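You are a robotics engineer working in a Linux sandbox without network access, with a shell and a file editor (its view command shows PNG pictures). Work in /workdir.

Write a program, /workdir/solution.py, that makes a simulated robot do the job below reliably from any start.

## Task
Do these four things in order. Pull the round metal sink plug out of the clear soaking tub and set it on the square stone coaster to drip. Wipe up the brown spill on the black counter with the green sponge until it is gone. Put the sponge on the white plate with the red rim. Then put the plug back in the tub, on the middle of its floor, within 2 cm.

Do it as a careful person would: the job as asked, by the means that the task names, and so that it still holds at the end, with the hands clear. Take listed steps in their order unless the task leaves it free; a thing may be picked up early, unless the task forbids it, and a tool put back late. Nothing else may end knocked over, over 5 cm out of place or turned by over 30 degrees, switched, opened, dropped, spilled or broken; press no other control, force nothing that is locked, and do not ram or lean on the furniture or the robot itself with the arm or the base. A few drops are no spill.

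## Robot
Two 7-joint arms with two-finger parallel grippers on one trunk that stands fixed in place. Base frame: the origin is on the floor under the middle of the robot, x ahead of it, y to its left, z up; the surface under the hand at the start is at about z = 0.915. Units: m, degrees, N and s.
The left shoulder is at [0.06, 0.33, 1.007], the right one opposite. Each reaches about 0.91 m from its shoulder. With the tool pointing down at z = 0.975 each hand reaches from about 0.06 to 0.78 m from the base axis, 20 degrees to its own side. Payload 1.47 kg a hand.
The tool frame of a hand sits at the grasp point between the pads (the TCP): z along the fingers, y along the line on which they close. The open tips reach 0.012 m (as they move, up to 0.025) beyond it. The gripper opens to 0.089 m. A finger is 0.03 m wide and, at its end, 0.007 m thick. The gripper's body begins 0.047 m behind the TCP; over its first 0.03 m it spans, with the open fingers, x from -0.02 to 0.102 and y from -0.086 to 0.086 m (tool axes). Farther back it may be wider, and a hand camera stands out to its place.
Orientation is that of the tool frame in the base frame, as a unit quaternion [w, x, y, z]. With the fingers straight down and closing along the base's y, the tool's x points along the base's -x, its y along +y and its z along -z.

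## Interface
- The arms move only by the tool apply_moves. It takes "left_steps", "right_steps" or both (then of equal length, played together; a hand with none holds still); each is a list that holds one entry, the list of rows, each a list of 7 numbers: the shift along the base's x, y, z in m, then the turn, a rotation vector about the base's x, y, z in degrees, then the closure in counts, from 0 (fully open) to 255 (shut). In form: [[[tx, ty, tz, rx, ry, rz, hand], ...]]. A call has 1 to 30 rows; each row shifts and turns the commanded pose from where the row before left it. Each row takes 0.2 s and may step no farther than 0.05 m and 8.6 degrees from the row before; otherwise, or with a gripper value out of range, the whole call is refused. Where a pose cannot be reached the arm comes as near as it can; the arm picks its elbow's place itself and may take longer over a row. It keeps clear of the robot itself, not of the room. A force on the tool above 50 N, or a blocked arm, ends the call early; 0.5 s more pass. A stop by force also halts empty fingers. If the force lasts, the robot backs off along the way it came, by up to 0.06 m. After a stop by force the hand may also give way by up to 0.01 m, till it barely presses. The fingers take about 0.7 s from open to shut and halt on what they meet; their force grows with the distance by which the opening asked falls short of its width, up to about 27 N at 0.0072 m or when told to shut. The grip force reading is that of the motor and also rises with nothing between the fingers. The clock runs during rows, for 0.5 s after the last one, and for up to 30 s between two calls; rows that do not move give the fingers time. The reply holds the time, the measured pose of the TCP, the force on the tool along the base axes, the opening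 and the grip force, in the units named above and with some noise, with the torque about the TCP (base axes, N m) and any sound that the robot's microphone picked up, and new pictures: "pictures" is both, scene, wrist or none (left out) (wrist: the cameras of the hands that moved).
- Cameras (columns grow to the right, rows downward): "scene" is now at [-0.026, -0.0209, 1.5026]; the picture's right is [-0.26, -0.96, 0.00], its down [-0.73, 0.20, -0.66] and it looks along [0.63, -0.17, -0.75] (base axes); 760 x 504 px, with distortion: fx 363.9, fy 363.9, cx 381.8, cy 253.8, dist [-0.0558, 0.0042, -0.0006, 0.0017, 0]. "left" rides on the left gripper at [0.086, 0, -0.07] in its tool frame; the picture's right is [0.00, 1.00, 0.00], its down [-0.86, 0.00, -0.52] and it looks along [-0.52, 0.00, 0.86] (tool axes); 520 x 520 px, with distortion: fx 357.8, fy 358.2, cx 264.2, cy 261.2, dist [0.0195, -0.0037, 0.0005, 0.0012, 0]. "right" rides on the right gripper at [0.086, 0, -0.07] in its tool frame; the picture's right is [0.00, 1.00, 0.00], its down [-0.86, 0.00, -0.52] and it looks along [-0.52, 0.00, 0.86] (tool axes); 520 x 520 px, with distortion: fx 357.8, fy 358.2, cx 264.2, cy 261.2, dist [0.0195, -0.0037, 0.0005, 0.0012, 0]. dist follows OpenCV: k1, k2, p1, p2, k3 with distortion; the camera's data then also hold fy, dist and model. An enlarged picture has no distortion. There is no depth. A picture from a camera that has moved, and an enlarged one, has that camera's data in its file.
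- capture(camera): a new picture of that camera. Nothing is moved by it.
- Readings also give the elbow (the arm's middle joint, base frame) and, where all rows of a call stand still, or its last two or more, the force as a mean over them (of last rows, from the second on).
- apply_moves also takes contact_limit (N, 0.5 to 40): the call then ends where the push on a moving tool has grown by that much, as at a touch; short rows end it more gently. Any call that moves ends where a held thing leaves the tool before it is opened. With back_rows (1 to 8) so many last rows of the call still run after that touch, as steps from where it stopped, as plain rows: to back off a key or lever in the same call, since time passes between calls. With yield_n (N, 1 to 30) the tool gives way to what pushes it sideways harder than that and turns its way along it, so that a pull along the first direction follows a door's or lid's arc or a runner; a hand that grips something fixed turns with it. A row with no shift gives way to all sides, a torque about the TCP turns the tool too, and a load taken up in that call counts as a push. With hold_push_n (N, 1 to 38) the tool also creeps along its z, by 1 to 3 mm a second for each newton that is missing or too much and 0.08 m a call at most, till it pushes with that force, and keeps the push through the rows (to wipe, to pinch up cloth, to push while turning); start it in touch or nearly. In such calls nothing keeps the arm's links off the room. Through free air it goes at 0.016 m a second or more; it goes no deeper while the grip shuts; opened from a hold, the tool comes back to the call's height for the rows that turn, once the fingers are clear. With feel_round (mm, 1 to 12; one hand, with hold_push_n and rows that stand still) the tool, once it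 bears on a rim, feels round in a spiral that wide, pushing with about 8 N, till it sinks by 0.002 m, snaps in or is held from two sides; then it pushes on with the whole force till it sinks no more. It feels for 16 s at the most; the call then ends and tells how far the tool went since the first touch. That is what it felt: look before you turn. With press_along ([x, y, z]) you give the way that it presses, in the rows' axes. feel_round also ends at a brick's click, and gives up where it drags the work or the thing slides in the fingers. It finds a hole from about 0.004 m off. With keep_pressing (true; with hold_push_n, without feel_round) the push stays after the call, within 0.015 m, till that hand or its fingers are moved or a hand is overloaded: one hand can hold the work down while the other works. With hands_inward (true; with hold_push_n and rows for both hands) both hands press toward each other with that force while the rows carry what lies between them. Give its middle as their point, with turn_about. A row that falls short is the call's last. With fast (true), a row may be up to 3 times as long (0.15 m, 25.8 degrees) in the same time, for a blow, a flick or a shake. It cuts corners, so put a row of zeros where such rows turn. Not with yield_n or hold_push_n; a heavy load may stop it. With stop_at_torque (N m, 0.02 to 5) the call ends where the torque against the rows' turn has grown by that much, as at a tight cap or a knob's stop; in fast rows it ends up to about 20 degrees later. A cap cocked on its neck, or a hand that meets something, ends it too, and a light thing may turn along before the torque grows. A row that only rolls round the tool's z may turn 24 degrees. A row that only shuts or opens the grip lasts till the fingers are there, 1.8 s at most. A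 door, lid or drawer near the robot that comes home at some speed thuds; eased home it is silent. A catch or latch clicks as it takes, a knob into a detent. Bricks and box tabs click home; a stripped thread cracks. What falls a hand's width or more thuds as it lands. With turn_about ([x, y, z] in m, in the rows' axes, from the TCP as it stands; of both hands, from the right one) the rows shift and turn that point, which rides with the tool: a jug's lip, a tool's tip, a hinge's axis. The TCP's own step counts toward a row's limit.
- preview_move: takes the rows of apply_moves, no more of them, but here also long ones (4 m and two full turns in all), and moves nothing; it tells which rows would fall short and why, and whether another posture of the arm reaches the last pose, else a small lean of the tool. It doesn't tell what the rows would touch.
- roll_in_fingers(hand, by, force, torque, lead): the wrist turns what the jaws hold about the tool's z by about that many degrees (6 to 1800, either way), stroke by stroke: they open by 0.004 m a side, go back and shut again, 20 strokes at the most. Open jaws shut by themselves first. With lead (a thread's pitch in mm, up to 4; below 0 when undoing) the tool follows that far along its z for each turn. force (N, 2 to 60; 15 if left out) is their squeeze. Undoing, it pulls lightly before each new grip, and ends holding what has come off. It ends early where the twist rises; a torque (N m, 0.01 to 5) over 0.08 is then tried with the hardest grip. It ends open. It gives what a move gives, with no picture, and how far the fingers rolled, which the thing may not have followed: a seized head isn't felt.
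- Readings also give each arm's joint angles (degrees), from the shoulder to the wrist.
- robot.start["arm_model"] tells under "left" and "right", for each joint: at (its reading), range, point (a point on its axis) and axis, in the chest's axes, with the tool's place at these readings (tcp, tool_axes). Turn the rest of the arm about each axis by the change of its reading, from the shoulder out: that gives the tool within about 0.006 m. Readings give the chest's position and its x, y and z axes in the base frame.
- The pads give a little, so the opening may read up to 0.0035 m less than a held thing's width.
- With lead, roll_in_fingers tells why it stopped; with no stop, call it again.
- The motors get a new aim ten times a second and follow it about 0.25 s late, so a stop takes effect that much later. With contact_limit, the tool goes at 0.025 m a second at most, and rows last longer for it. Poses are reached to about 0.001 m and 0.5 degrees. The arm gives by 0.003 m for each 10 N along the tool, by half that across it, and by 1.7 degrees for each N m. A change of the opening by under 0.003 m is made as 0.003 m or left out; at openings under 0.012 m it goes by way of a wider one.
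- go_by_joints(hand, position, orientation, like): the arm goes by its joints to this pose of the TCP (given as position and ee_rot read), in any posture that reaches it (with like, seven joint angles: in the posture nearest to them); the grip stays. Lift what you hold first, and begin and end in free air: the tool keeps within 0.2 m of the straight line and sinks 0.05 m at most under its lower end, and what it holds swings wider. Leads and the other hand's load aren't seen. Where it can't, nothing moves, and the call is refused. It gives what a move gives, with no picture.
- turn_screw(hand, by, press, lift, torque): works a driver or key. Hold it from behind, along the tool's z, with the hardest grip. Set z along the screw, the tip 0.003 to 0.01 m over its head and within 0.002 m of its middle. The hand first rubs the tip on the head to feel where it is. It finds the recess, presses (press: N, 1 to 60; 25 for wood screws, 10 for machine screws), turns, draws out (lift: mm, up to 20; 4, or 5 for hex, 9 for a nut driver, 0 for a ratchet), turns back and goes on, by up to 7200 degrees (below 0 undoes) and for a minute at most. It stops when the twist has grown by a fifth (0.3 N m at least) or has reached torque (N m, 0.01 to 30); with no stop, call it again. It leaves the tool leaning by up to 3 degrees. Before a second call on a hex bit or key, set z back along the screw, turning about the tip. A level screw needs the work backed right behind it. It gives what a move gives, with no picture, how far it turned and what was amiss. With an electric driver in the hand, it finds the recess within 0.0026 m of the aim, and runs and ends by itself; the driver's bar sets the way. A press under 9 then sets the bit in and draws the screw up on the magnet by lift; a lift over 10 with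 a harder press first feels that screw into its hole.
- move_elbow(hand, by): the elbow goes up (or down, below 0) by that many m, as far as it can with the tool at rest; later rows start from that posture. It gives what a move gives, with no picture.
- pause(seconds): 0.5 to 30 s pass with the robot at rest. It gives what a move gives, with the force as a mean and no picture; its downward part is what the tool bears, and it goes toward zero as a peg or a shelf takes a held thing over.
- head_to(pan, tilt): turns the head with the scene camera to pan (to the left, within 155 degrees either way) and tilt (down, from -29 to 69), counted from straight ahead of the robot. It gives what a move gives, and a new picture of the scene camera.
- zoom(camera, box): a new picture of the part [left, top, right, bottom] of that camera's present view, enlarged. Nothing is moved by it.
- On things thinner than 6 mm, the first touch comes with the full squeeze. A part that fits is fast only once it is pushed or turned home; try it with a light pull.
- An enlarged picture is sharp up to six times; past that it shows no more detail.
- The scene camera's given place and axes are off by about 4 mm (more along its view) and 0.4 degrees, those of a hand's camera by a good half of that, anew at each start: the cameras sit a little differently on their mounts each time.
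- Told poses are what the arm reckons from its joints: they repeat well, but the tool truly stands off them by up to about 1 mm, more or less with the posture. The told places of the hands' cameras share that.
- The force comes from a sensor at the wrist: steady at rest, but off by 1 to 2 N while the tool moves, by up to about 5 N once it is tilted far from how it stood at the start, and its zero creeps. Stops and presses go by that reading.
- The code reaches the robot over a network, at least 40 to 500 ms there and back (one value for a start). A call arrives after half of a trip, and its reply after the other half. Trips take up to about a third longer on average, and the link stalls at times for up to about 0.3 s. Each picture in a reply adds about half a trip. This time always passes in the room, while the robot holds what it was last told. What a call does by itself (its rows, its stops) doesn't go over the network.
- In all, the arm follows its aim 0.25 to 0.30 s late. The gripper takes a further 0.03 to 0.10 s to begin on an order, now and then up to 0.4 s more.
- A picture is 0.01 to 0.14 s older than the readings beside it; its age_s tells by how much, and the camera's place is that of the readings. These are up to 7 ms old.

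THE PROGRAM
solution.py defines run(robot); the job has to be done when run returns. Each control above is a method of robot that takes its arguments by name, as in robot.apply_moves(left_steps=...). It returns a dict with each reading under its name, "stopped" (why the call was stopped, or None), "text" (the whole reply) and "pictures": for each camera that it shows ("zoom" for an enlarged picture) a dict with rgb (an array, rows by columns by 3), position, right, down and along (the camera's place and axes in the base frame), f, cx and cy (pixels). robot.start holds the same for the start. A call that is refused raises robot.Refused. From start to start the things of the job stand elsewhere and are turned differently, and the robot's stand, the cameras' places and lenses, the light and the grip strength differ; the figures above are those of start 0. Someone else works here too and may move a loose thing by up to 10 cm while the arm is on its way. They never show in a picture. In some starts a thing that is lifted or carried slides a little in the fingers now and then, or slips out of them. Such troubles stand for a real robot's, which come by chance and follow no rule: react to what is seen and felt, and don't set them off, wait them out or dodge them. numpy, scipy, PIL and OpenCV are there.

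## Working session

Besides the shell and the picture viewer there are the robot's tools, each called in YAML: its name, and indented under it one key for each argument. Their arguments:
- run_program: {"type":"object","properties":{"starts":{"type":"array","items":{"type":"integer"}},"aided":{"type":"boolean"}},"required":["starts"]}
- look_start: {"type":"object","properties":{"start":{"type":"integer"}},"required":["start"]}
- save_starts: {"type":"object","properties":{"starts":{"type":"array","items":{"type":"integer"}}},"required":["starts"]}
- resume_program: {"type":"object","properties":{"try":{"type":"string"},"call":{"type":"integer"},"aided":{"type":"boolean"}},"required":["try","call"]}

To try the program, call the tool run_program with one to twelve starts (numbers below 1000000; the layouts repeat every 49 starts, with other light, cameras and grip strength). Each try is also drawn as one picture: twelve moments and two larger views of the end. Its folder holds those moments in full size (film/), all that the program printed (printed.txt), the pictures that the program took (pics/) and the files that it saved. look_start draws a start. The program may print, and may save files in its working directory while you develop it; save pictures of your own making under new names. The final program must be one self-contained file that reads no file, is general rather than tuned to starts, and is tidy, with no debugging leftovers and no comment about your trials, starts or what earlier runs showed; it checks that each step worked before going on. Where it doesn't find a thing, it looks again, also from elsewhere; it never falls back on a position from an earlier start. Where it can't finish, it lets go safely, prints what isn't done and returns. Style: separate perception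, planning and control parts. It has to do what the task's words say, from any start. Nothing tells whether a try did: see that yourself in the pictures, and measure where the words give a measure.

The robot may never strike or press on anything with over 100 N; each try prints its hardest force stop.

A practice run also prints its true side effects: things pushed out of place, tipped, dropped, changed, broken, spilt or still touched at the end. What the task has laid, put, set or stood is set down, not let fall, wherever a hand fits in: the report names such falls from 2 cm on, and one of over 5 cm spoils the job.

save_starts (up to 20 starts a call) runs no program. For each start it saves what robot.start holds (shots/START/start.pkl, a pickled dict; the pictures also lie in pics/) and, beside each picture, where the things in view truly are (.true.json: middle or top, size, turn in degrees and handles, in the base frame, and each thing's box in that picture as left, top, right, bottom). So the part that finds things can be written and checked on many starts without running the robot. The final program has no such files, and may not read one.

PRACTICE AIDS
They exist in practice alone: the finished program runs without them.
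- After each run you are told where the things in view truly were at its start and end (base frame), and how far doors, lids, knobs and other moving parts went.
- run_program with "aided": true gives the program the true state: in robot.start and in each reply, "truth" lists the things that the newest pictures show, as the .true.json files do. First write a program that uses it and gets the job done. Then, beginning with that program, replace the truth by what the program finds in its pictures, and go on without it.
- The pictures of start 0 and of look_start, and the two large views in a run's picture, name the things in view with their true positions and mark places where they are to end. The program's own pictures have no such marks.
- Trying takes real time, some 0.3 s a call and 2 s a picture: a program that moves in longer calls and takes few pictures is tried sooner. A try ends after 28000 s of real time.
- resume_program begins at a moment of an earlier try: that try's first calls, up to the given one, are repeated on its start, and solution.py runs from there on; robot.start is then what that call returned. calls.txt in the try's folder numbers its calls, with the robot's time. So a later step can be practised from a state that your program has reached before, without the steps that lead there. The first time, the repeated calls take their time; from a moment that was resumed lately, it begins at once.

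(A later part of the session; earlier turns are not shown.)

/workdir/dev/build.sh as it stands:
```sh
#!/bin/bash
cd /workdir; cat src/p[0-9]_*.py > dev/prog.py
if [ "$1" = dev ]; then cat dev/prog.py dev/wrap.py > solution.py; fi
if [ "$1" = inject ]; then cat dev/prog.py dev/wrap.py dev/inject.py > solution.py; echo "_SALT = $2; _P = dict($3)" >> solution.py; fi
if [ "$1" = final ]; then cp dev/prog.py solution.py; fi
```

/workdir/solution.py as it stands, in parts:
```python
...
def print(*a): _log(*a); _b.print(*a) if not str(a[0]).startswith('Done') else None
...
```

```bash
cd /workdir/runs; grep -B16 -A12 "not in the fingers" 051_start46/log.txt | cut -c1-230; for d in 051_*; do echo == $d; grep -B3 "not in the fingers" $d/log.txt | grep "#" | tail -n +1 | cut -c1-150; grep TILT $d/log.txt | cut -c1-150; done
```

```text
  #49 t113 l n21  p[0.1991, 0.581, 1.2307] F[0.2, 0.1, 0.3] w0.0400 ff0.0 q4 97 q7 -37 el[-0.07, 0.34, 1.27] 
in tub, parked 1 call 49
  #50 t118 l n21  p[0.6498, 0.0177, 1.0621] F[-0.1, 0.0, 0.1] w0.0400 ff0.1 q4 45 q7 3 el[0.27, 0.23, 1.2] 
   FIND v20 tub near [0.651, 0.02] foot 0.915 -> [0.65, 0.019] yaw 90 score 0.90 err [-2, -1] 
   FIND v20 plug near [0.649, 0.018] foot 0.919 -> [0.65, 0.018] yaw 0 score 0.74 err [2, 0] 
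  #52 t122 l n2  p[0.6499, 0.0189, 1.0004] F[-0.2, -0.4, -0.7] w0.0400 ff0.0 q4 45 q7 3 el[0.28, 0.22, 1.17] 
   FIND v21 plug near [0.65, 0.018] foot 0.919 -> [0.647, 0.019] yaw 0 score 0.75 err [-1, 1] 
  #54 t124 l n1  p[0.6472, 0.0181, 1.0021] F[-0.6, 0.0, -0.2] w0.0400 ff0.0 q4 46 q7 3 el[0.28, 0.22, 1.18] 
  #55 t129 l n17 {'contact_limit': 4.0} p[0.6474, 0.018, 0.951] F[-0.4, -0.1, 0.0] w0.0400 ff0.0 q4 58 q7 3 el[0.28, 0.23, 1.19] 
  #56 t131 l n2  p[0.6473, 0.018, 0.9512] F[0.0, -0.2, 0.6] w0.0205 ff28.2 q4 58 q7 3 el[0.28, 0.23, 1.19] 
  #58 t133 l n5  p[0.6508, 0.0192, 0.9906] F[-0.4, 0.0, 0.0] w0.0205 ff27.9 q4 47 q7 3 el[0.28, 0.22, 1.17] 
   FIND v23 tub near [0.65, 0.019] foot 0.915 -> [0.656, 0.019] yaw 90 score 0.57 err [4, -1] 
   FIND v23 coaster near [0.365, 0.046] foot 0.915 -> [0.364, 0.046] yaw 22 score 0.87 err [2, -1] 
   FIND v23 plate near [0.373, -0.249] foot 0.915 -> [0.375, -0.249] yaw 0 score 0.84 err [5, 0] 
   SEAT v22 v24 px 0 true shift [-0.0, -0.0, -0.0] tilt 0
  #62 t144 l n2  p[0.6495, 0.0188, 1.0127] F[-0.1, -0.2, -0.3] w0.0000 ff21.8 q4 44 q7 3 el[0.28, 0.22, 1.18] STOP stopped in row 2 (left hand): the held thing left the tool; the commanded pose is now the measured one
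Trying again: the plug is not in the fingers.
  #63 t146 l n2  p[0.6498, 0.0185, 1.0611] F[-0.6, -0.1, -0.6] w0.0400 ff0.0 q4 45 q7 3 el[0.27, 0.23, 1.19] 
   FIND v25 tub near [0.65, 0.019] foot 0.915 -> [0.65, 0.019] yaw 90 score 0.90 err [-2, -1] 
   FIND v25 plug near [0.649, 0.019] foot 0.919 -> [0.65, 0.02] yaw 0 score 0.76 err [0, 1] 
  #65 t150 l n2  p[0.6509, 0.0204, 1.0017] F[-0.2, 0.4, 0.3] w0.0400 ff0.1 q4 46 q7 3 el[0.28, 0.23, 1.18] 
   FIND v26 plug near [0.65, 0.02] foot 0.919 -> [0.649, 0.02] yaw 0 score 0.75 err [-1, 1] 
  #67 t152 l n1  p[0.6488, 0.0193, 1.0014] F[-0.6, 0.0, -0.2] w0.0400 ff0.1 q4 44 q7 3 el[0.28, 0.22, 1.17] 
  #68 t157 l n17 {'contact_limit': 4.0} p[0.6485, 0.0192, 0.9522] F[-0.1, 0.2, -0.2] w0.0400 ff0.0 q4 58 q7 3 el[0.28, 0.23, 1.19] 
  #69 t158 l n2  p[0.6483, 0.0191, 0.9521] F[0.0, 0.1, -0.3] w0.0194 ff28.2 q4 58 q7 3 el[0.28, 0.23, 1.19] 
  #71 t161 l n5  p[0.6497, 0.0182, 0.9916] F[-0.4, -0.1, -0.2] w0.0194 ff27.5 q4 48 q7 3 el[0.28, 0.22, 1.18] 
   FIND v28 tub near [0.65, 0.019] foot 0.915 -> [0.655, 0.02] yaw 90 score 0.60 err [3, 0] 
   FIND v28 coaster near [0.365, 0.046] foot 0.915 -> [0.364, 0.046] yaw 21 score 0.87 err [2, -1] 
   FIND v28 plate near [0.373, -0.249] foot 0.915 -> [0.375, -0.249] yaw 0 score 0.84 err [5, 0] 
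== 051_start112095
  #80 t169 r n17 {'contact_limit': 4.0} p[0.2764, 0.1859, 0.9577] F[-0.1, 0.2, 0.2] w0.0395 ff0.2 q4 96 q7 11 el[0.17, -0.22, 1.26] 
  #81 t170 r n2  p[0.2763, 0.1858, 0.9575] F[-0.1, 0.0, 0.2] w0.0200 ff27.9 q4 96 q7 12 el[0.17, -0.22, 1.26] 
  #84 t172 r n2  p[0.276, 0.1854, 0.9811] F[0.0, 0.3, -0.1] w0.0000 ff22.7 q4 93 q7 11 el[0.16, -0.23, 1.26] STOP stopped in row 2 (right hand): the h
== 051_start126287
== 051_start181761
  #81 t161 l n2  p[0.4019, 0.0755, 0.9791] F[0.4, 0.3, -0.2] w0.0200 ff27.8 q4 124 q7 -3 el[0.06, 0.31, 1.3] 
  #82 t162 l n4  p[0.4362, 0.0027, 0.9804] F[0.2, 0.3, 0.3] w0.0000 ff22.5 q4 109 q7 6 el[0.12, 0.29, 1.29] STOP stopped in row 4 (left hand): the hel
   FIND v32 plug near [0.436, 0.003] foot 0.915 -> [0.427, 0.01] yaw 0 score 0.46 err [-4, -2] TILT 13 WEAK
   FIND v33 plug near [0.427, 0.01] foot 0.915 -> [0.427, 0.01] yaw 0 score 0.45 err [-4, -2] TILT 13 WEAK
== 051_start222091
== 051_start262258
== 051_start269556
  #54 t120 l n1  p[0.4119, 0.0187, 1.0014] F[0.1, 0.3, -0.2] w0.0403 ff0.0 q4 113 q7 0 el[0.09, 0.3, 1.3] 
  #55 t125 l n17 {'contact_limit': 4.0} p[0.4115, 0.0188, 0.9518] F[0.1, 0.3, 0.0] w0.0403 ff0.0 q4 119 q7 -0 el[0.1, 0.29, 1.3] 
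  #56 t126 l n2  p[0.4116, 0.0188, 0.9521] F[0.1, 0.5, 0.1] w0.0000 ff21.2 q4 119 q7 -0 el[0.1, 0.29, 1.3] 
  #122 t264 l n1  p[0.2435, 0.0805, 0.9807] F[0.1, 0.5, -0.1] w0.0000 ff23.3 q4 144 q7 -8 el[-0.04, 0.39, 1.28] STOP stopped in row 1 (left hand): the
== 051_start359916
  #123 t267 l n24 {'contact_limit': 1.5} p[0.2914, -0.0455, 1.0131] F[-0.2, -0.2, -0.8] w0.0197 ff22.0 q4 117 q7 -4 el[0.05, 0.3, 1.3] 
  #124 t269 l n6  p[0.2238, -0.0858, 0.9815] F[0.0, -0.3, -0.4] w0.0000 ff18.5 q4 120 q7 -3 el[0.05, 0.3, 1.3] STOP stopped in row 6 (left hand): the 
== 051_start46
  #62 t144 l n2  p[0.6495, 0.0188, 1.0127] F[-0.1, -0.2, -0.3] w0.0000 ff21.8 q4 44 q7 3 el[0.28, 0.22, 1.18] STOP stopped in row 2 (left hand): the h
== 051_start50
== 051_start5847
  #90 t198 l n2  p[0.2718, 0.1235, 0.9796] F[-0.6, -0.4, -0.3] w0.0197 ff27.6 q4 146 q7 -19 el[-0.1, 0.33, 1.26] 
  #91 t200 l n14  p[0.3991, 0.1116, 0.9762] F[-0.8, -0.1, 0.4] w0.0000 ff19.5 q4 129 q7 -14 el[0.02, 0.3, 1.3] STOP stopped in row 7 (left hand): the 
== 051_start699693
  #37 t69 l n2  p[0.4358, 0.108, 0.9815] F[-0.1, 0.3, -0.8] w0.0205 ff28.0 q4 122 q7 -1 el[0.07, 0.32, 1.3] 
  #38 t70 l n3  p[0.4647, 0.0564, 0.9808] F[0.1, 0.3, -0.3] w0.0000 ff21.9 q4 111 q7 4 el[0.12, 0.29, 1.3] STOP stopped in row 3 (left hand): the held
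  #49 t82 l n3  p[0.4667, 0.0583, 0.9902] F[-0.3, 0.6, 0.0] w0.0000 ff22.4 q4 110 q7 0 el[0.12, 0.3, 1.3] STOP stopped in row 3 (left hand): the held 
   FIND v16 plug near [0.464, 0.056] foot 0.915 -> [0.467, 0.06] yaw 0 score 0.54 err [-3, 7] TILT 13 
   FIND v17 plug near [0.467, 0.06] foot 0.915 -> [0.467, 0.058] yaw 0 score 0.47 err [-3, 5] TILT 13 
   FIND v20 plug near [0.467, 0.059] foot 0.915 -> [0.468, 0.062] yaw 0 score 0.56 err [-4, 6] TILT 13 
   FIND v21 plug near [0.468, 0.062] foot 0.915 -> [0.469, 0.061] yaw 0 score 0.48 err [-3, 5] TILT 13 
== 051_start996
```

```bash
cd /workdir; dev/build.sh final; (cd dev; python3 lint.py); cp solution.py dev/final_v4.py; cp -r src src_bak8; tail -5 solution.py; python3 -c "
import random
random.seed(20261229)
used=set()
L=[49*random.randrange(200,20000)+k for k in random.sample(range(49),48)]
print(L[:12]);print(L[12:24]);print(L[24:36]);print(L[36:])"
```

```text
undefined {}
unused ['run']
odd attrs []
long [] 1550 lines
            print(f"The hands could not be parked: {trouble}.")


def run(robot):
    Job(robot).work()
[895616, 965048, 487564, 246051, 613050, 656549, 357387, 434642, 163553, 417271, 229915, 356133]
[961217, 202499, 13960, 274942, 819725, 855710, 738455, 863719, 234609, 558474, 573795, 221948]
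[907521, 100708, 489519, 221301, 411716, 792920, 971052, 693727, 569359, 629233, 957762, 157818]
[335491, 881624, 88137, 289850, 192413, 847732, 219569, 43734, 766125, 340255, 369391, 486786]
```

run_program:
  starts: [621552,631598,618859,61240,893114,519441,841666,256313,339712,819570,178014,64384]

```text
start 621552: the program ran to its end; ended at 242 s after 92 calls; force stops 0; side effects: none; picture: runs/052_start621552/film.png
truly, at the start (base frame, m): plug middle [0.711, -0.03, 0.932], turned -90.0 degrees; travertine coaster middle [0.531, 0.0, 0.919], turned -90.0 degrees; green sponge middle [0.73, 0.18, 0.93]; side plate middle [0.346, -0.091, 0.925], turned -99.0 degrees; soak tub top [0.711, -0.03, 0.919], turned -90.0 degrees; soaking tub middle [0.711, -0.03, 0.945], turned -90.0 degrees
truly, at the end (base frame, m): plug middle [0.71, -0.03, 0.932], turned -89.0 degrees; travertine coaster middle [0.531, 0.0, 0.919], turned -90.0 degrees; green sponge middle [0.345, -0.092, 0.936]; side plate middle [0.346, -0.091, 0.925], turned -99.0 degrees; soak tub top [0.711, -0.03, 0.919], turned -90.0 degrees
truly, parts that move: citrus press lever turns from 0 (shut) to 92 (open) degrees: 0 at the start, 0 to 0 on the way, 0 at the end; pecan cracker lever turns from 0 (shut) to 92 (open) degrees: 0 at the start, 0 to 0 on the way, 0 at the end
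Done: finding the things.
Done: setting the plug on the coaster.
Done: wiping up the spill.
Done: putting the sponge on the plate.
Done: putting the plug back in the tub.
Done: checking the result.

start 631598: the program ran to its end; ended at 279 s after 110 calls; force stops 0; side effects: none; picture: runs/052_start631598/film.png
truly, at the start (base frame, m): plug middle [0.472, -0.03, 0.932], turned -90.0 degrees; travertine coaster middle [0.266, 0.005, 0.919], turned 24.0 degrees; green sponge middle [0.73, 0.18, 0.93]; side plate middle [0.319, -0.397, 0.925], turned 10.0 degrees; soak tub top [0.472, -0.03, 0.919], turned -90.0 degrees; soaking tub middle [0.472, -0.03, 0.945], turned -90.0 degrees; nut dish middle [0.512, -0.26, 0.938], turned -90.0 degrees; pecan in its shell middle [0.595, -0.435, 0.931], turned -90.0 degrees
truly, at the end (base frame, m): plug middle [0.47, -0.032, 0.932], turned -89.0 degrees; travertine coaster middle [0.266, 0.005, 0.919], turned 24.0 degrees; green sponge middle [0.324, -0.397, 0.936]; side plate middle [0.319, -0.397, 0.925], turned 10.0 degrees; soak tub top [0.472, -0.03, 0.919], turned -90.0 degrees
truly, parts that move: citrus press lever turns from 0 (shut) to 92 (open) degrees: 0 at the start, 0 to 0 on the way, 0 at the end
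Done: finding the things.
Done: setting the plug on the coaster.
Done: wiping up the spill.
Done: putting the sponge on the plate.
Done: putting the plug back in the tub.
Done: checking the result.

start 618859: the program ran to its end; ended at 242 s after 112 calls; force stops 0; side effects: none; picture: runs/052_start618859/film.png
truly, at the start (base frame, m): plug middle [0.6, 0.003, 0.932], turned -90.0 degrees; travertine coaster middle [0.363, 0.065, 0.919], turned 163.0 degrees; green sponge middle [0.78, 0.28, 0.93]; side plate middle [0.394, -0.138, 0.925], turned -153.0 degrees; soak tub top [0.6, 0.003, 0.919], turned -90.0 degrees; soaking tub middle [0.6, 0.003, 0.945], turned -90.0 degrees
truly, at the end (base frame, m): plug middle [0.601, 0.001, 0.932], turned -91.0 degrees; travertine coaster middle [0.363, 0.065, 0.919], turned 163.0 degrees; green sponge middle [0.394, -0.139, 0.936]; side plate middle [0.394, -0.138, 0.925], turned -153.0 degrees; soak tub top [0.6, 0.003, 0.919], turned -90.0 degrees
truly, parts that move: citrus press lever turns from 0 (shut) to 92 (open) degrees: 0 at the start, 0 to 0 on the way, 0 at the end
Done: finding the things.
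Done: setting the plug on the coaster.
Done: wiping up the spill.
Done: putting the sponge on the plate.
Done: putting the plug back in the tub.
Done: checking the result.

start 61240: the program ran to its end; ended at 227 s after 95 calls; force stops 0; side effects: none; picture: runs/052_start61240/film.png
truly, at the start (base frame, m): plug middle [0.405, 0.02, 0.932], turned -90.0 degrees; travertine coaster middle [0.22, 0.072, 0.919], turned -126.0 degrees; green sponge middle [0.68, 0.23, 0.93]; side plate middle [0.266, -0.207, 0.925], turned 172.0 degrees; soak tub top [0.405, 0.02, 0.919], turned -90.0 degrees; soaking tub middle [0.405, 0.02, 0.945], turned -90.0 degrees; nut dish middle [0.445, -0.21, 0.938], turned -90.0 degrees; pecan in its shell middle [0.545, -0.385, 0.931], turned -90.0 degrees
truly, at the end (base frame, m): plug middle [0.404, 0.02, 0.932], turned -90.0 degrees; travertine coaster middle [0.22, 0.072, 0.919], turned -126.0 degrees; green sponge middle [0.267, -0.21, 0.936]; side plate middle [0.266, -0.207, 0.925], turned 172.0 degrees; soak tub top [0.405, 0.02, 0.919], turned -90.0 degrees
truly, parts that move: citrus press lever turns from 0 (shut) to 92 (open) degrees: 0 at the start, 0 to 0 on the way, 0 at the end
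Done: finding the things.
Done: setting the plug on the coaster.
Done: wiping up the spill.
Done: putting the sponge on the plate.
Done: putting the plug back in the tub.
Done: checking the result.

start 893114: the program ran to its end; ended at 222 s after 99 calls; force stops 0; side effects: none; picture: runs/052_start893114/film.png
truly, at the start (base frame, m): plug middle [0.5, 0.008, 0.932], turned -90.0 degrees; travertine coaster middle [0.213, 0.247, 0.919], turned -174.0 degrees; green sponge middle [0.68, 0.28, 0.93]; side plate middle [0.364, -0.209, 0.925], turned -166.0 degrees; soak tub top [0.5, 0.008, 0.919], turned -90.0 degrees; soaking tub middle [0.5, 0.008, 0.945], turned -90.0 degrees; nut dish middle [0.54, -0.222, 0.938], turned -90.0 degrees; pecan in its shell middle [0.545, -0.335, 0.931], turned -90.0 degrees; pecan in its shell middle [0.545, -0.367, 0.931], turned -83.0 degrees; orange half middle [0.635, -0.355, 0.939], turned -90.0 degrees; pecan in its shell middle [0.545, -0.399, 0.931], turned -96.0 degrees; pecan in its shell middle [0.545, -0.431, 0.931], turned -92.0 degrees
truly, at the end (base frame, m): plug middle [0.499, 0.009, 0.932], turned -128.0 degrees; travertine coaster middle [0.213, 0.247, 0.919], turned -174.0 degrees; green sponge middle [0.364, -0.21, 0.936]; side plate middle [0.364, -0.209, 0.925], turned -166.0 degrees; soak tub top [0.5, 0.008, 0.919], turned -90.0 degrees
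truly, parts that move: citrus press lever turns from 0 (shut) to 92 (open) degrees: 0 at the start, 0 to 0 on the way, 0 at the end
Done: finding the things.
Done: setting the plug on the coaster.
Done: wiping up the spill.
Done: putting the sponge on the plate.
Done: putting the plug back in the tub.
Done: checking the result.

start 519441: the program ran to its end; ended at 227 s after 103 calls; force stops 0; side effects: none; picture: runs/052_start519441/film.png
truly, at the start (base frame, m): plug middle [0.729, 0.07, 0.932], turned -90.0 degrees; travertine coaster middle [0.482, 0.05, 0.919], turned 108.0 degrees; green sponge middle [0.78, 0.28, 0.93]; side plate middle [0.404, -0.219, 0.925], turned 23.0 degrees
truly, at the end (base frame, m): plug middle [0.731, 0.07, 0.932], turned -91.0 degrees; travertine coaster middle [0.482, 0.05, 0.919], turned 108.0 degrees; green sponge middle [0.406, -0.222, 0.936]; side plate middle [0.404, -0.219, 0.925], turned 23.0 degrees; soak tub top [0.729, 0.07, 0.919], turned -90.0 degrees
truly, parts that move: citrus press lever turns from 0 (shut) to 92 (open) degrees: 0 at the start, 0 to 0 on the way, 0 at the end; pecan cracker lever turns from 0 (shut) to 92 (open) degrees: 0 at the start, 0 to 0 on the way, 0 at the end
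Done: finding the things.
Done: setting the plug on the coaster.
Done: wiping up the spill.
Done: putting the sponge on the plate.
Done: putting the plug back in the tub.
Done: checking the result.

start 841666: the program ran to its end; ended at 228 s after 95 calls; force stops 0; side effects: none; picture: runs/052_start841666/film.png
truly, at the start (base frame, m): plug middle [0.456, -0.03, 0.932], turned -90.0 degrees; travertine coaster middle [0.293, 0.026, 0.919], turned -80.0 degrees; green sponge middle [0.73, 0.18, 0.93]; side plate middle [0.296, -0.18, 0.925], turned -90.0 degrees; soak tub top [0.456, -0.03, 0.919], turned -90.0 degrees; soaking tub middle [0.456, -0.03, 0.945], turned -90.0 degrees; nut dish middle [0.496, -0.26, 0.938], turned -90.0 degrees
truly, at the end (base frame, m): plug middle [0.455, -0.032, 0.932], turned -89.0 degrees; travertine coaster middle [0.293, 0.026, 0.919], turned -79.0 degrees; green sponge middle [0.294, -0.181, 0.936]; side plate middle [0.296, -0.18, 0.925], turned -90.0 degrees; soak tub top [0.456, -0.03, 0.919], turned -90.0 degrees
truly, parts that move: citrus press lever turns from 0 (shut) to 92 (open) degrees: 0 at the start, 0 to 0 on the way, 0 at the end
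Done: finding the things.
Done: setting the plug on the coaster.
Done: wiping up the spill.
Done: putting the sponge on the plate.
Done: putting the plug back in the tub.
Done: checking the result.

start 256313: the program ran to its end; ended at 264 s after 106 calls; force stops 0; side effects: none; picture: runs/052_start256313/film.png
truly, at the start (base frame, m): plug middle [0.55, 0.037, 0.932], turned -90.0 degrees; travertine coaster middle [0.346, 0.089, 0.919], turned -52.0 degrees; green sponge middle [0.73, 0.28, 0.93]; side plate middle [0.419, -0.212, 0.925], turned -10.0 degrees; soak tub top [0.55, 0.037, 0.919], turned -90.0 degrees; nut dish middle [0.59, -0.193, 0.938], turned -90.0 degrees; soaking tub middle [0.55, 0.037, 0.945], turned -90.0 degrees; pecan in its shell middle [0.595, -0.335, 0.931], turned -90.0 degrees; pecan in its shell middle [0.595, -0.367, 0.931], turned -83.0 degrees
truly, at the end (base frame, m): plug middle [0.552, 0.037, 0.932], turned -118.0 degrees; travertine coaster middle [0.346, 0.089, 0.919], turned -52.0 degrees; green sponge middle [0.417, -0.212, 0.936]; side plate middle [0.419, -0.212, 0.925], turned -10.0 degrees; soak tub top [0.55, 0.037, 0.919], turned -90.0 degrees
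truly, parts that move: citrus press lever turns from 0 (shut) to 92 (open) degrees: 0 at the start, 0 to 0 on the way, 0 at the end
Done: finding the things.
Done: setting the plug on the coaster.
Done: wiping up the spill.
Done: putting the sponge on the plate.
Done: putting the plug back in the tub.
Done: checking the result.

start 339712: the program ran to its end; ended at 265 s after 108 calls; force stops 0; side effects: none; picture: runs/052_start339712/film.png
truly, at the start (base frame, m): plug middle [0.608, 0.02, 0.932], turned -90.0 degrees; travertine coaster middle [0.429, -0.078, 0.919], turned -2.0 degrees; green sponge middle [0.73, 0.23, 0.93]; side plate middle [0.415, -0.357, 0.925], turned -87.0 degrees; soak tub top [0.608, 0.02, 0.919], turned -90.0 degrees; soaking tub middle [0.608, 0.02, 0.945], turned -90.0 degrees; nut dish middle [0.648, -0.21, 0.938], turned -90.0 degrees; pecan in its shell middle [0.595, -0.385, 0.931], turned -90.0 degrees; pecan in its shell middle [0.595, -0.417, 0.931], turned -83.0 degrees; pecan in its shell middle [0.595, -0.449, 0.931], turned -96.0 degrees
truly, at the end (base frame, m): plug middle [0.609, 0.017, 0.932], turned -92.0 degrees; travertine coaster middle [0.429, -0.078, 0.919], turned -2.0 degrees; green sponge middle [0.416, -0.359, 0.936]; side plate middle [0.415, -0.357, 0.925], turned -87.0 degrees; soak tub top [0.608, 0.02, 0.919], turned -90.0 degrees
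truly, parts that move: citrus press lever turns from 0 (shut) to 92 (open) degrees: 0 at the start, 0 to 0 on the way, 0 at the end
Done: finding the things.
Done: setting the plug on the coaster.
Done: wiping up the spill.
Done: putting the sponge on the plate.
Done: putting the plug back in the tub.
Done: checking the result.

start 819570: the program ran to its end; ended at 254 s after 119 calls; force stops 0; side effects: none; picture: runs/052_start819570/film.png
truly, at the start (base frame, m): plug middle [0.656, 0.02, 0.932], turned -90.0 degrees; travertine coaster middle [0.39, -0.025, 0.919], turned -171.0 degrees; green sponge middle [0.78, 0.23, 0.93]; side plate middle [0.363, -0.305, 0.925], turned 36.0 degrees; soak tub top [0.656, 0.02, 0.919], turned -90.0 degrees; soaking tub middle [0.656, 0.02, 0.945], turned -90.0 degrees; nut dish middle [0.696, -0.21, 0.938], turned -90.0 degrees
truly, at the end (base frame, m): plug middle [0.651, 0.019, 0.932], turned -91.0 degrees; travertine coaster middle [0.39, -0.025, 0.919], turned -171.0 degrees; green sponge middle [0.363, -0.303, 0.936]; side plate middle [0.363, -0.305, 0.925], turned 36.0 degrees; soak tub top [0.656, 0.02, 0.919], turned -90.0 degrees
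truly, parts that move: citrus press lever turns from 0 (shut) to 92 (open) degrees: 0 at the start, 0 to 0 on the way, 0 at the end
Done: finding the things.
Done: setting the plug on the coaster.
Done: wiping up the spill.
Done: putting the sponge on the plate.
Done: putting the plug back in the tub.
Done: checking the result.

start 178014: the program ran to its end; ended at 248 s after 111 calls; force stops 0; side effects: none; picture: runs/052_start178014/film.png
truly, at the start (base frame, m): plug middle [0.652, 0.02, 0.932], turned -90.0 degrees; travertine coaster middle [0.362, 0.047, 0.919], turned 112.0 degrees; green sponge middle [0.78, 0.23, 0.93]; side plate middle [0.37, -0.249, 0.925], turned -150.0 degrees; soak tub top [0.652, 0.02, 0.919], turned -90.0 degrees; soaking tub middle [0.652, 0.02, 0.945], turned -90.0 degrees; nut dish middle [0.692, -0.21, 0.938], turned -90.0 degrees
truly, at the end (base frame, m): plug middle [0.651, 0.019, 0.932], turned -94.0 degrees; travertine coaster middle [0.362, 0.047, 0.919], turned 112.0 degrees; green sponge middle [0.369, -0.25, 0.936]; side plate middle [0.37, -0.249, 0.925], turned -150.0 degrees; soak tub top [0.652, 0.02, 0.919], turned -90.0 degrees
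truly, parts that move: citrus press lever turns from 0 (shut) to 92 (open) degrees: 0 at the start, 0 to 0 on the way, 0 at the end
Done: finding the things.
Done: setting the plug on the coaster.
Done: wiping up the spill.
Done: putting the sponge on the plate.
Done: putting the plug back in the tub.
Done: checking the result.

start 64384: the program ran to its end; ended at 225 s after 98 calls; force stops 0; side effects: none; picture: runs/052_start64384/film.png
truly, at the start (base frame, m): plug middle [0.674, 0.02, 0.932], turned -90.0 degrees; travertine coaster middle [0.408, 0.078, 0.919], turned -57.0 degrees; green sponge middle [0.73, 0.23, 0.93]; side plate middle [0.339, -0.209, 0.925], turned -30.0 degrees; soak tub top [0.674, 0.02, 0.919], turned -90.0 degrees; pecan in its shell middle [0.595, -0.385, 0.931], turned -90.0 degrees; soaking tub middle [0.674, 0.02, 0.945], turned -90.0 degrees
truly, at the end (base frame, m): plug middle [0.673, 0.018, 0.932], turned -94.0 degrees; travertine coaster middle [0.408, 0.078, 0.919], turned -57.0 degrees; green sponge middle [0.338, -0.208, 0.936]; side plate middle [0.339, -0.209, 0.925], turned -30.0 degrees; soak tub top [0.674, 0.02, 0.919], turned -90.0 degrees
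truly, parts that move: citrus press lever turns from 0 (shut) to 92 (open) degrees: 0 at the start, 0 to 0 on the way, 0 at the end; pecan cracker lever turns from 0 (shut) to 92 (open) degrees: 0 at the start, 0 to 0 on the way, 0 at the end
Done: finding the things.
Done: setting the plug on the coaster.
Done: wiping up the spill.
Done: putting the sponge on the plate.
Done: putting the plug back in the tub.
Done: checking the result.
```

```bash
cd /workdir; cmp solution.py dev/final_v4.py && echo same; cd dev; cat t_final.py; python3 t_final.py '052_*'
```

```text
same
"""Before/after crops of the spill from a batch's film: python3 dev/t_final.py '015_*'"""
import sys,glob,json,os
import numpy as np, cv2
sys.path.insert(0,'/workdir/dev')
import prog as P
rows=[]
for d in sorted(glob.glob('/workdir/runs/'+sys.argv[1]),key=lambda d:int(d.split('start')[-1])):
    pics=[]
    for f in sorted(glob.glob(d+'/pics/*.json')):
        if f.endswith('true.json'): continue
        j=json.load(open(f)); j['rgb']=cv2.imread(f[:-5]+'.png')[:,:,::-1]; j['file']=os.path.basename(f)
        if j['position'][2]>1.4 and not j['file'].startswith('000'): pics.append(j)
    scenes=[p for p in pics if 'scene' in p['file']]
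    v=P.View(scenes[0]); sp=P.match(v,'sponge',P.COUNTER_Z,P.WORK_LOW,P.WORK_HIGH)
    mid=sp.xy-[0.26,0]; ch=P.Chart.around(mid,0.15,0.00125)
    zooms=[p for p in pics if 'zoom' in p['file'] and np.linalg.norm(P.project(p,[*mid,P.COUNTER_Z])-np.array(p['rgb'].shape[1::-1])/2)<0.12*p['rgb'].shape[1]]
    use=[zooms[0],zooms[-1],scenes[-1]] if zooms else [scenes[0],scenes[0],scenes[-1]]
    ims=[np.clip(255*(P.View(p).flatten(ch,P.COUNTER_Z)[0]/255)**0.75,0,255)[::-1,::-1].astype(np.uint8) for p in use]
    im=np.ascontiguousarray(np.hstack(ims)); cv2.putText(im,'%s r%d'%(d.split('start')[-1],len(zooms)-1),(4,20),0,0.7,(255,255,0),2); rows.append(im)
if len(rows)%2: rows.append(rows[0]*0)
h=min(r.shape[0] for r in rows); w=min(r.shape[1] for r in rows); rows=[r[:h,:w] for r in rows]
cv2.imwrite('/workdir/dev/m1.png',np.vstack([np.hstack(rows[i:i+2]) for i in range(0,len(rows),2)])[:,:,::-1])
```

View /workdir/dev/m1.png

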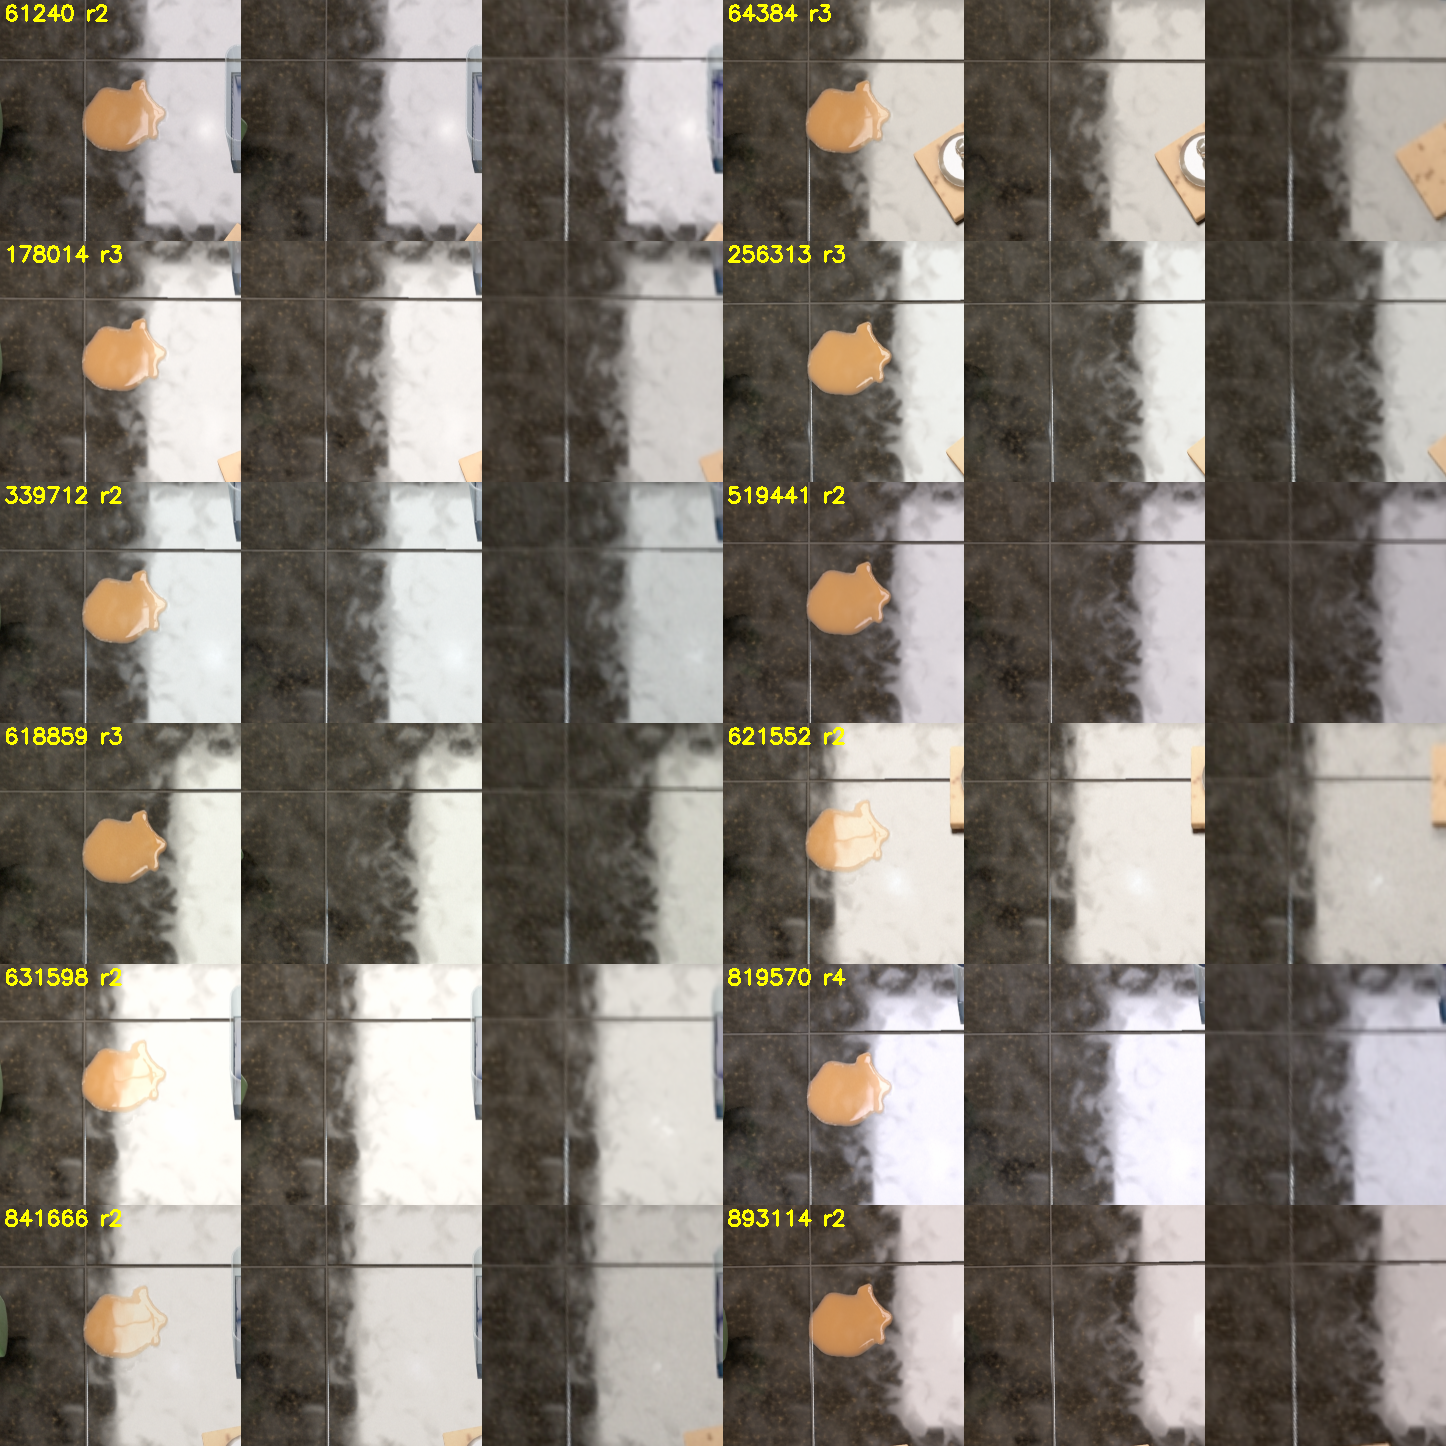

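run_program:
  starts: [895616,965048,487564,246051,613050,656549,357387,434642,163553,417271,229915,356133]

```text
start 895616: the program ran to its end; ended at 243 s after 111 calls; force stops 0; side effects: none; picture: runs/053_start895616/film.png
truly, at the start (base frame, m): plug middle [0.55, 0.037, 0.932], turned -90.0 degrees; travertine coaster middle [0.346, 0.089, 0.919], turned -52.0 degrees; green sponge middle [0.73, 0.28, 0.93]; side plate middle [0.419, -0.212, 0.925], turned -10.0 degrees; soak tub top [0.55, 0.037, 0.919], turned -90.0 degrees; soaking tub middle [0.55, 0.037, 0.945], turned -90.0 degrees; nut dish middle [0.59, -0.193, 0.938], turned -90.0 degrees
truly, at the end (base frame, m): plug middle [0.554, 0.037, 0.932], turned -97.0 degrees; travertine coaster middle [0.346, 0.089, 0.919], turned -52.0 degrees; green sponge middle [0.422, -0.211, 0.936]; side plate middle [0.419, -0.212, 0.925], turned -10.0 degrees; soak tub top [0.55, 0.037, 0.919], turned -90.0 degrees
truly, parts that move: citrus press lever turns from 0 (shut) to 92 (open) degrees: 0 at the start, 0 to 0 on the way, 0 at the end
Done: finding the things.
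Done: setting the plug on the coaster.
Done: wiping up the spill.
Done: putting the sponge on the plate.
Trying again: the plug is not in the fingers.
Done: putting the plug back in the tub.
Done: checking the result.

start 965048: the program ran to its end; ended at 246 s after 109 calls; force stops 0; side effects: none; picture: runs/053_start965048/film.png
truly, at the start (base frame, m): plug middle [0.456, -0.03, 0.932], turned -90.0 degrees; travertine coaster middle [0.293, 0.026, 0.919], turned -80.0 degrees; green sponge middle [0.73, 0.18, 0.93]; side plate middle [0.296, -0.18, 0.925], turned -90.0 degrees; soak tub top [0.456, -0.03, 0.919], turned -90.0 degrees; soaking tub middle [0.456, -0.03, 0.945], turned -90.0 degrees; nut dish middle [0.496, -0.26, 0.938], turned -90.0 degrees
truly, at the end (base frame, m): plug middle [0.452, -0.031, 0.932], turned -89.0 degrees; travertine coaster middle [0.293, 0.026, 0.919], turned -80.0 degrees; green sponge middle [0.294, -0.181, 0.936]; side plate middle [0.296, -0.18, 0.925], turned -90.0 degrees; soak tub top [0.456, -0.03, 0.919], turned -90.0 degrees
truly, parts that move: citrus press lever turns from 0 (shut) to 92 (open) degrees: 0 at the start, 0 to 0 on the way, 0 at the end
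Done: finding the things.
Done: setting the plug on the coaster.
Done: wiping up the spill.
Done: putting the sponge on the plate.
Done: putting the plug back in the tub.
Done: checking the result.

start 487564: the program ran to its end; ended at 246 s after 112 calls; force stops 0; side effects: none; picture: runs/053_start487564/film.png
truly, at the start (base frame, m): plug middle [0.537, 0.02, 0.932], turned -90.0 degrees; travertine coaster middle [0.34, 0.081, 0.919], turned 6.0 degrees; green sponge middle [0.78, 0.23, 0.93]; side plate middle [0.375, -0.207, 0.925], turned 10.0 degrees; soak tub top [0.537, 0.02, 0.919], turned -90.0 degrees; soaking tub middle [0.537, 0.02, 0.945], turned -90.0 degrees; nut dish middle [0.577, -0.21, 0.938], turned -90.0 degrees
truly, at the end (base frame, m): plug middle [0.537, 0.016, 0.932], turned -92.0 degrees; travertine coaster middle [0.34, 0.081, 0.919], turned 6.0 degrees; green sponge middle [0.372, -0.208, 0.936]; side plate middle [0.375, -0.207, 0.925], turned 10.0 degrees; soak tub top [0.537, 0.02, 0.919], turned -90.0 degrees
truly, parts that move: citrus press lever turns from 0 (shut) to 92 (open) degrees: 0 at the start, 0 to 0 on the way, 0 at the end
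Done: finding the things.
Done: setting the plug on the coaster.
Done: wiping up the spill.
Done: putting the sponge on the plate.
Done: putting the plug back in the tub.
Done: checking the result.

start 246051: the program ran to its end; ended at 251 s after 109 calls; force stops 0; side effects: none; picture: runs/053_start246051/film.png
truly, at the start (base frame, m): plug middle [0.584, 0.02, 0.932], turned -90.0 degrees; travertine coaster middle [0.432, 0.103, 0.919], turned -29.0 degrees; green sponge middle [0.83, 0.23, 0.93]; side plate middle [0.426, -0.233, 0.925], turned 23.0 degrees; soak tub top [0.584, 0.02, 0.919], turned -90.0 degrees; soaking tub middle [0.584, 0.02, 0.945], turned -90.0 degrees; nut dish middle [0.624, -0.21, 0.938], turned -90.0 degrees
truly, at the end (base frame, m): plug middle [0.584, 0.019, 0.932], turned -91.0 degrees; travertine coaster middle [0.432, 0.103, 0.919], turned -29.0 degrees; green sponge middle [0.423, -0.234, 0.936]; side plate middle [0.426, -0.233, 0.925], turned 23.0 degrees
Done: finding the things.
Done: setting the plug on the coaster.
Done: wiping up the spill.
Done: putting the sponge on the plate.
Done: putting the plug back in the tub.
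Done: checking the result.

start 613050: the program ran to its end; ended at 211 s after 97 calls; force stops 0; side effects: none; picture: runs/053_start613050/film.png
truly, at the start (base frame, m): plug middle [0.405, -0.03, 0.932], turned -90.0 degrees; travertine coaster middle [0.22, -0.084, 0.919], turned 177.0 degrees; green sponge middle [0.68, 0.18, 0.93]; side plate middle [0.278, -0.304, 0.925], turned 4.0 degrees; soak tub top [0.405, -0.03, 0.919], turned -90.0 degrees; soaking tub middle [0.405, -0.03, 0.945], turned -90.0 degrees; nut dish middle [0.445, -0.26, 0.938], turned -90.0 degrees; pecan in its shell middle [0.545, -0.435, 0.931], turned -90.0 degrees; pecan in its shell middle [0.545, -0.467, 0.931], turned -83.0 degrees
truly, at the end (base frame, m): plug middle [0.404, -0.033, 0.932], turned -82.0 degrees; travertine coaster middle [0.22, -0.084, 0.919], turned 177.0 degrees; green sponge middle [0.274, -0.305, 0.936]; side plate middle [0.278, -0.304, 0.925], turned 4.0 degrees; soak tub top [0.405, -0.03, 0.919], turned -90.0 degrees
truly, parts that move: citrus press lever turns from 0 (shut) to 92 (open) degrees: 0 at the start, 0 to 0 on the way, 0 at the end
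Done: finding the things.
Trying again: the plug has touched the rim.
Done: setting the plug on the coaster.
Done: wiping up the spill.
Done: putting the sponge on the plate.
Done: putting the plug back in the tub.
Done: checking the result.

start 656549: the program ran to its end; ended at 221 s after 100 calls; force stops 0; side effects: none; picture: runs/053_start656549/film.png
truly, at the start (base frame, m): plug middle [0.674, 0.02, 0.932], turned -90.0 degrees; travertine coaster middle [0.408, 0.078, 0.919], turned -57.0 degrees; green sponge middle [0.73, 0.23, 0.93]; side plate middle [0.339, -0.209, 0.925], turned -30.0 degrees; soak tub top [0.674, 0.02, 0.919], turned -90.0 degrees; soaking tub middle [0.674, 0.02, 0.945], turned -90.0 degrees
truly, at the end (base frame, m): plug middle [0.675, 0.02, 0.932], turned -92.0 degrees; travertine coaster middle [0.408, 0.078, 0.919], turned -57.0 degrees; green sponge middle [0.34, -0.208, 0.936]; side plate middle [0.339, -0.209, 0.925], turned -30.0 degrees; soak tub top [0.674, 0.02, 0.919], turned -90.0 degrees
truly, parts that move: citrus press lever turns from 0 (shut) to 92 (open) degrees: 0 at the start, 0 to 0 on the way, 0 at the end; pecan cracker lever turns from 0 (shut) to 92 (open) degrees: 0 at the start, 0 to 0 on the way, 0 at the end
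Done: finding the things.
Trying again: the plug has touched the rim.
Done: setting the plug on the coaster.
Done: wiping up the spill.
Done: putting the sponge on the plate.
Done: putting the plug back in the tub.
Done: checking the result.

start 357387: the program ran to its end; ended at 248 s after 109 calls; force stops 0; side effects: none; picture: runs/053_start357387/film.png
truly, at the start (base frame, m): plug middle [0.603, 0.02, 0.932], turned -90.0 degrees; travertine coaster middle [0.466, 0.077, 0.919], turned 158.0 degrees; green sponge middle [0.73, 0.23, 0.93]; side plate middle [0.329, -0.25, 0.925], turned 148.0 degrees; soak tub top [0.603, 0.02, 0.919], turned -90.0 degrees; soaking tub middle [0.603, 0.02, 0.945], turned -90.0 degrees
truly, at the end (base frame, m): plug middle [0.601, 0.02, 0.932], turned -66.0 degrees; travertine coaster middle [0.466, 0.077, 0.919], turned 158.0 degrees; green sponge middle [0.329, -0.253, 0.936]; side plate middle [0.329, -0.25, 0.925], turned 147.0 degrees
truly, parts that move: citrus press lever turns from 0 (shut) to 92 (open) degrees: 0 at the start, 0 to 0 on the way, 0 at the end
Done: finding the things.
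Trying again: the fingers met something above the plug.
Done: setting the plug on the coaster.
Done: wiping up the spill.
Done: putting the sponge on the plate.
Done: putting the plug back in the tub.
Done: checking the result.

start 434642: the program ran to its end; ended at 236 s after 110 calls; force stops 0; side effects: none; picture: runs/053_start434642/film.png
truly, at the start (base frame, m): plug middle [0.509, 0.02, 0.932], turned -90.0 degrees; travertine coaster middle [0.324, 0.105, 0.919], turned -167.0 degrees; green sponge middle [0.73, 0.23, 0.93]; side plate middle [0.305, -0.222, 0.925], turned -17.0 degrees; soak tub top [0.509, 0.02, 0.919], turned -90.0 degrees; soaking tub middle [0.509, 0.02, 0.945], turned -90.0 degrees; nut dish middle [0.549, -0.21, 0.938], turned -90.0 degrees; pecan in its shell middle [0.595, -0.385, 0.931], turned -90.0 degrees; pecan in its shell middle [0.595, -0.417, 0.931], turned -83.0 degrees
truly, at the end (base frame, m): plug middle [0.507, 0.017, 0.932], turned -70.0 degrees; travertine coaster middle [0.324, 0.105, 0.919], turned -167.0 degrees; green sponge middle [0.304, -0.225, 0.936]; side plate middle [0.305, -0.222, 0.925], turned -17.0 degrees; soak tub top [0.509, 0.02, 0.919], turned -90.0 degrees
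truly, parts that move: citrus press lever turns from 0 (shut) to 92 (open) degrees: 0 at the start, 0 to 0 on the way, 0 at the end
Done: finding the things.
Done: setting the plug on the coaster.
Done: wiping up the spill.
Done: putting the sponge on the plate.
Done: putting the plug back in the tub.
Done: checking the result.

start 163553: the program ran to its end; ended at 278 s after 95 calls; force stops 0; side effects: none; picture: runs/053_start163553/film.png
truly, at the start (base frame, m): plug middle [0.5, 0.008, 0.932], turned -90.0 degrees; travertine coaster middle [0.213, 0.247, 0.919], turned -174.0 degrees; green sponge middle [0.68, 0.28, 0.93]; side plate middle [0.364, -0.209, 0.925], turned -166.0 degrees; soak tub top [0.5, 0.008, 0.919], turned -90.0 degrees; soaking tub middle [0.5, 0.008, 0.945], turned -90.0 degrees; nut dish middle [0.54, -0.222, 0.938], turned -90.0 degrees; pecan in its shell middle [0.545, -0.335, 0.931], turned -90.0 degrees; pecan in its shell middle [0.545, -0.367, 0.931], turned -83.0 degrees; pecan in its shell middle [0.545, -0.399, 0.931], turned -96.0 degrees; orange half middle [0.635, -0.355, 0.939], turned -90.0 degrees
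truly, at the end (base frame, m): plug middle [0.5, 0.008, 0.932], turned -91.0 degrees; travertine coaster middle [0.213, 0.247, 0.919], turned -174.0 degrees; green sponge middle [0.366, -0.208, 0.936]; side plate middle [0.364, -0.209, 0.925], turned -166.0 degrees; soak tub top [0.5, 0.008, 0.919], turned -90.0 degrees
truly, parts that move: citrus press lever turns from 0 (shut) to 92 (open) degrees: 0 at the start, 0 to 0 on the way, 0 at the end
Done: finding the things.
Done: setting the plug on the coaster.
Done: wiping up the spill.
Done: putting the sponge on the plate.
Done: putting the plug back in the tub.
Done: checking the result.

start 417271: the program ran to its end; ended at 234 s after 99 calls; force stops 0; side effects: none; picture: runs/053_start417271/film.png
truly, at the start (base frame, m): plug middle [0.711, -0.03, 0.932], turned -90.0 degrees; travertine coaster middle [0.531, 0.0, 0.919], turned -90.0 degrees; green sponge middle [0.73, 0.18, 0.93]; side plate middle [0.346, -0.091, 0.925], turned -99.0 degrees; soaking tub middle [0.711, -0.03, 0.945], turned -90.0 degrees
truly, at the end (base frame, m): plug middle [0.709, -0.029, 0.932], turned -86.0 degrees; travertine coaster middle [0.531, 0.0, 0.919], turned -90.0 degrees; green sponge middle [0.345, -0.09, 0.936]; side plate middle [0.346, -0.091, 0.925], turned -99.0 degrees
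truly, parts that move: citrus press lever turns from 0 (shut) to 92 (open) degrees: 0 at the start, 0 to 0 on the way, 0 at the end; pecan cracker lever turns from 0 (shut) to 92 (open) degrees: 0 at the start, 0 to 0 on the way, 0 at the end
Done: finding the things.
Done: setting the plug on the coaster.
Done: wiping up the spill.
Done: putting the sponge on the plate.
Done: putting the plug back in the tub.
Done: checking the result.

start 229915: the program ran to its end; ended at 218 s after 95 calls; force stops 0; side effects: none; picture: runs/053_start229915/film.png
truly, at the start (base frame, m): plug middle [0.418, 0.02, 0.932], turned -90.0 degrees; travertine coaster middle [0.244, 0.081, 0.919], turned -36.0 degrees; green sponge middle [0.68, 0.23, 0.93]; side plate middle [0.271, -0.183, 0.925], turned -80.0 degrees; soak tub top [0.418, 0.02, 0.919], turned -90.0 degrees; soaking tub middle [0.418, 0.02, 0.945], turned -90.0 degrees; nut dish middle [0.458, -0.21, 0.938], turned -90.0 degrees; pecan in its shell middle [0.545, -0.385, 0.931], turned -90.0 degrees; pecan in its shell middle [0.545, -0.417, 0.931], turned -83.0 degrees
truly, at the end (base frame, m): plug middle [0.417, 0.018, 0.932], turned -89.0 degrees; travertine coaster middle [0.244, 0.081, 0.919], turned -35.0 degrees; green sponge middle [0.268, -0.183, 0.936]; side plate middle [0.271, -0.183, 0.925], turned -80.0 degrees; soak tub top [0.418, 0.02, 0.919], turned -90.0 degrees
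truly, parts that move: citrus press lever turns from 0 (shut) to 92 (open) degrees: 0 at the start, 0 to 0 on the way, 0 at the end
Done: finding the things.
Done: setting the plug on the coaster.
Done: wiping up the spill.
Done: putting the sponge on the plate.
Done: putting the plug back in the tub.
Done: checking the result.

start 356133: the program ran to its end; ended at 216 s after 98 calls; force stops 0; side effects: none; picture: runs/053_start356133/film.png
truly, at the start (base frame, m): plug middle [0.633, 0.02, 0.932], turned -90.0 degrees; travertine coaster middle [0.343, 0.053, 0.919], turned -67.0 degrees; green sponge middle [0.68, 0.23, 0.93]; side plate middle [0.421, -0.178, 0.925], turned 49.0 degrees; soak tub top [0.633, 0.02, 0.919], turned -90.0 degrees; soaking tub middle [0.633, 0.02, 0.945], turned -90.0 degrees; nut dish middle [0.673, -0.21, 0.938], turned -90.0 degrees; pecan in its shell middle [0.545, -0.385, 0.931], turned -90.0 degrees; pecan in its shell middle [0.545, -0.417, 0.931], turned -83.0 degrees
truly, at the end (base frame, m): plug middle [0.633, 0.017, 0.932], turned -98.0 degrees; travertine coaster middle [0.343, 0.053, 0.919], turned -67.0 degrees; green sponge middle [0.418, -0.177, 0.936]; side plate middle [0.421, -0.178, 0.925], turned 49.0 degrees; soak tub top [0.633, 0.02, 0.919], turned -90.0 degrees
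truly, parts that move: citrus press lever turns from 0 (shut) to 92 (open) degrees: 0 at the start, 0 to 0 on the way, 0 at the end; pecan cracker lever turns from 0 (shut) to 92 (open) degrees: 0 at the start, 0 to 0 on the way, 0 at the end
Done: finding the things.
Done: setting the plug on the coaster.
Done: wiping up the spill.
Done: putting the sponge on the plate.
Done: putting the plug back in the tub.
Done: checking the result.
```

```bash
cd /workdir/dev; python3 t_final.py '053_*'; cd ../runs; ls 053_start613050; head -30 053_start613050/calls.txt | cut -c1-260; echo; grep -n "stop" 053_start656549/calls.txt | head -5 | cut -c1-260
```

```text
calls.txt
film
film.png
pics
printed.txt
solution.py
1 5.3 s apply_moves
2 6.5 s head_to
3 11.6 s zoom
4 15.3 s apply_moves
5 15.4 s capture
6 18.2 s apply_moves
7 18.3 s zoom
8 21.4 s apply_moves
9 21.5 s zoom
10 22.6 s apply_moves
11 26.6 s apply_moves
12 27.9 s apply_moves
13 28.0 s capture
14 29.6 s apply_moves
15 36.2 s pause
16 36.4 s capture
17 37.0 s capture
18 38.1 s apply_moves
19 38.2 s capture
20 40.9 s apply_moves
21 41.0 s capture
22 42.6 s apply_moves
23 45.2 s apply_moves
24 45.3 s zoom
25 46.9 s apply_moves
26 49.0 s apply_moves
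27 50.2 s apply_moves
28 52.0 s apply_moves
29 52.1 s zoom
30 58.5 s apply_moves
```

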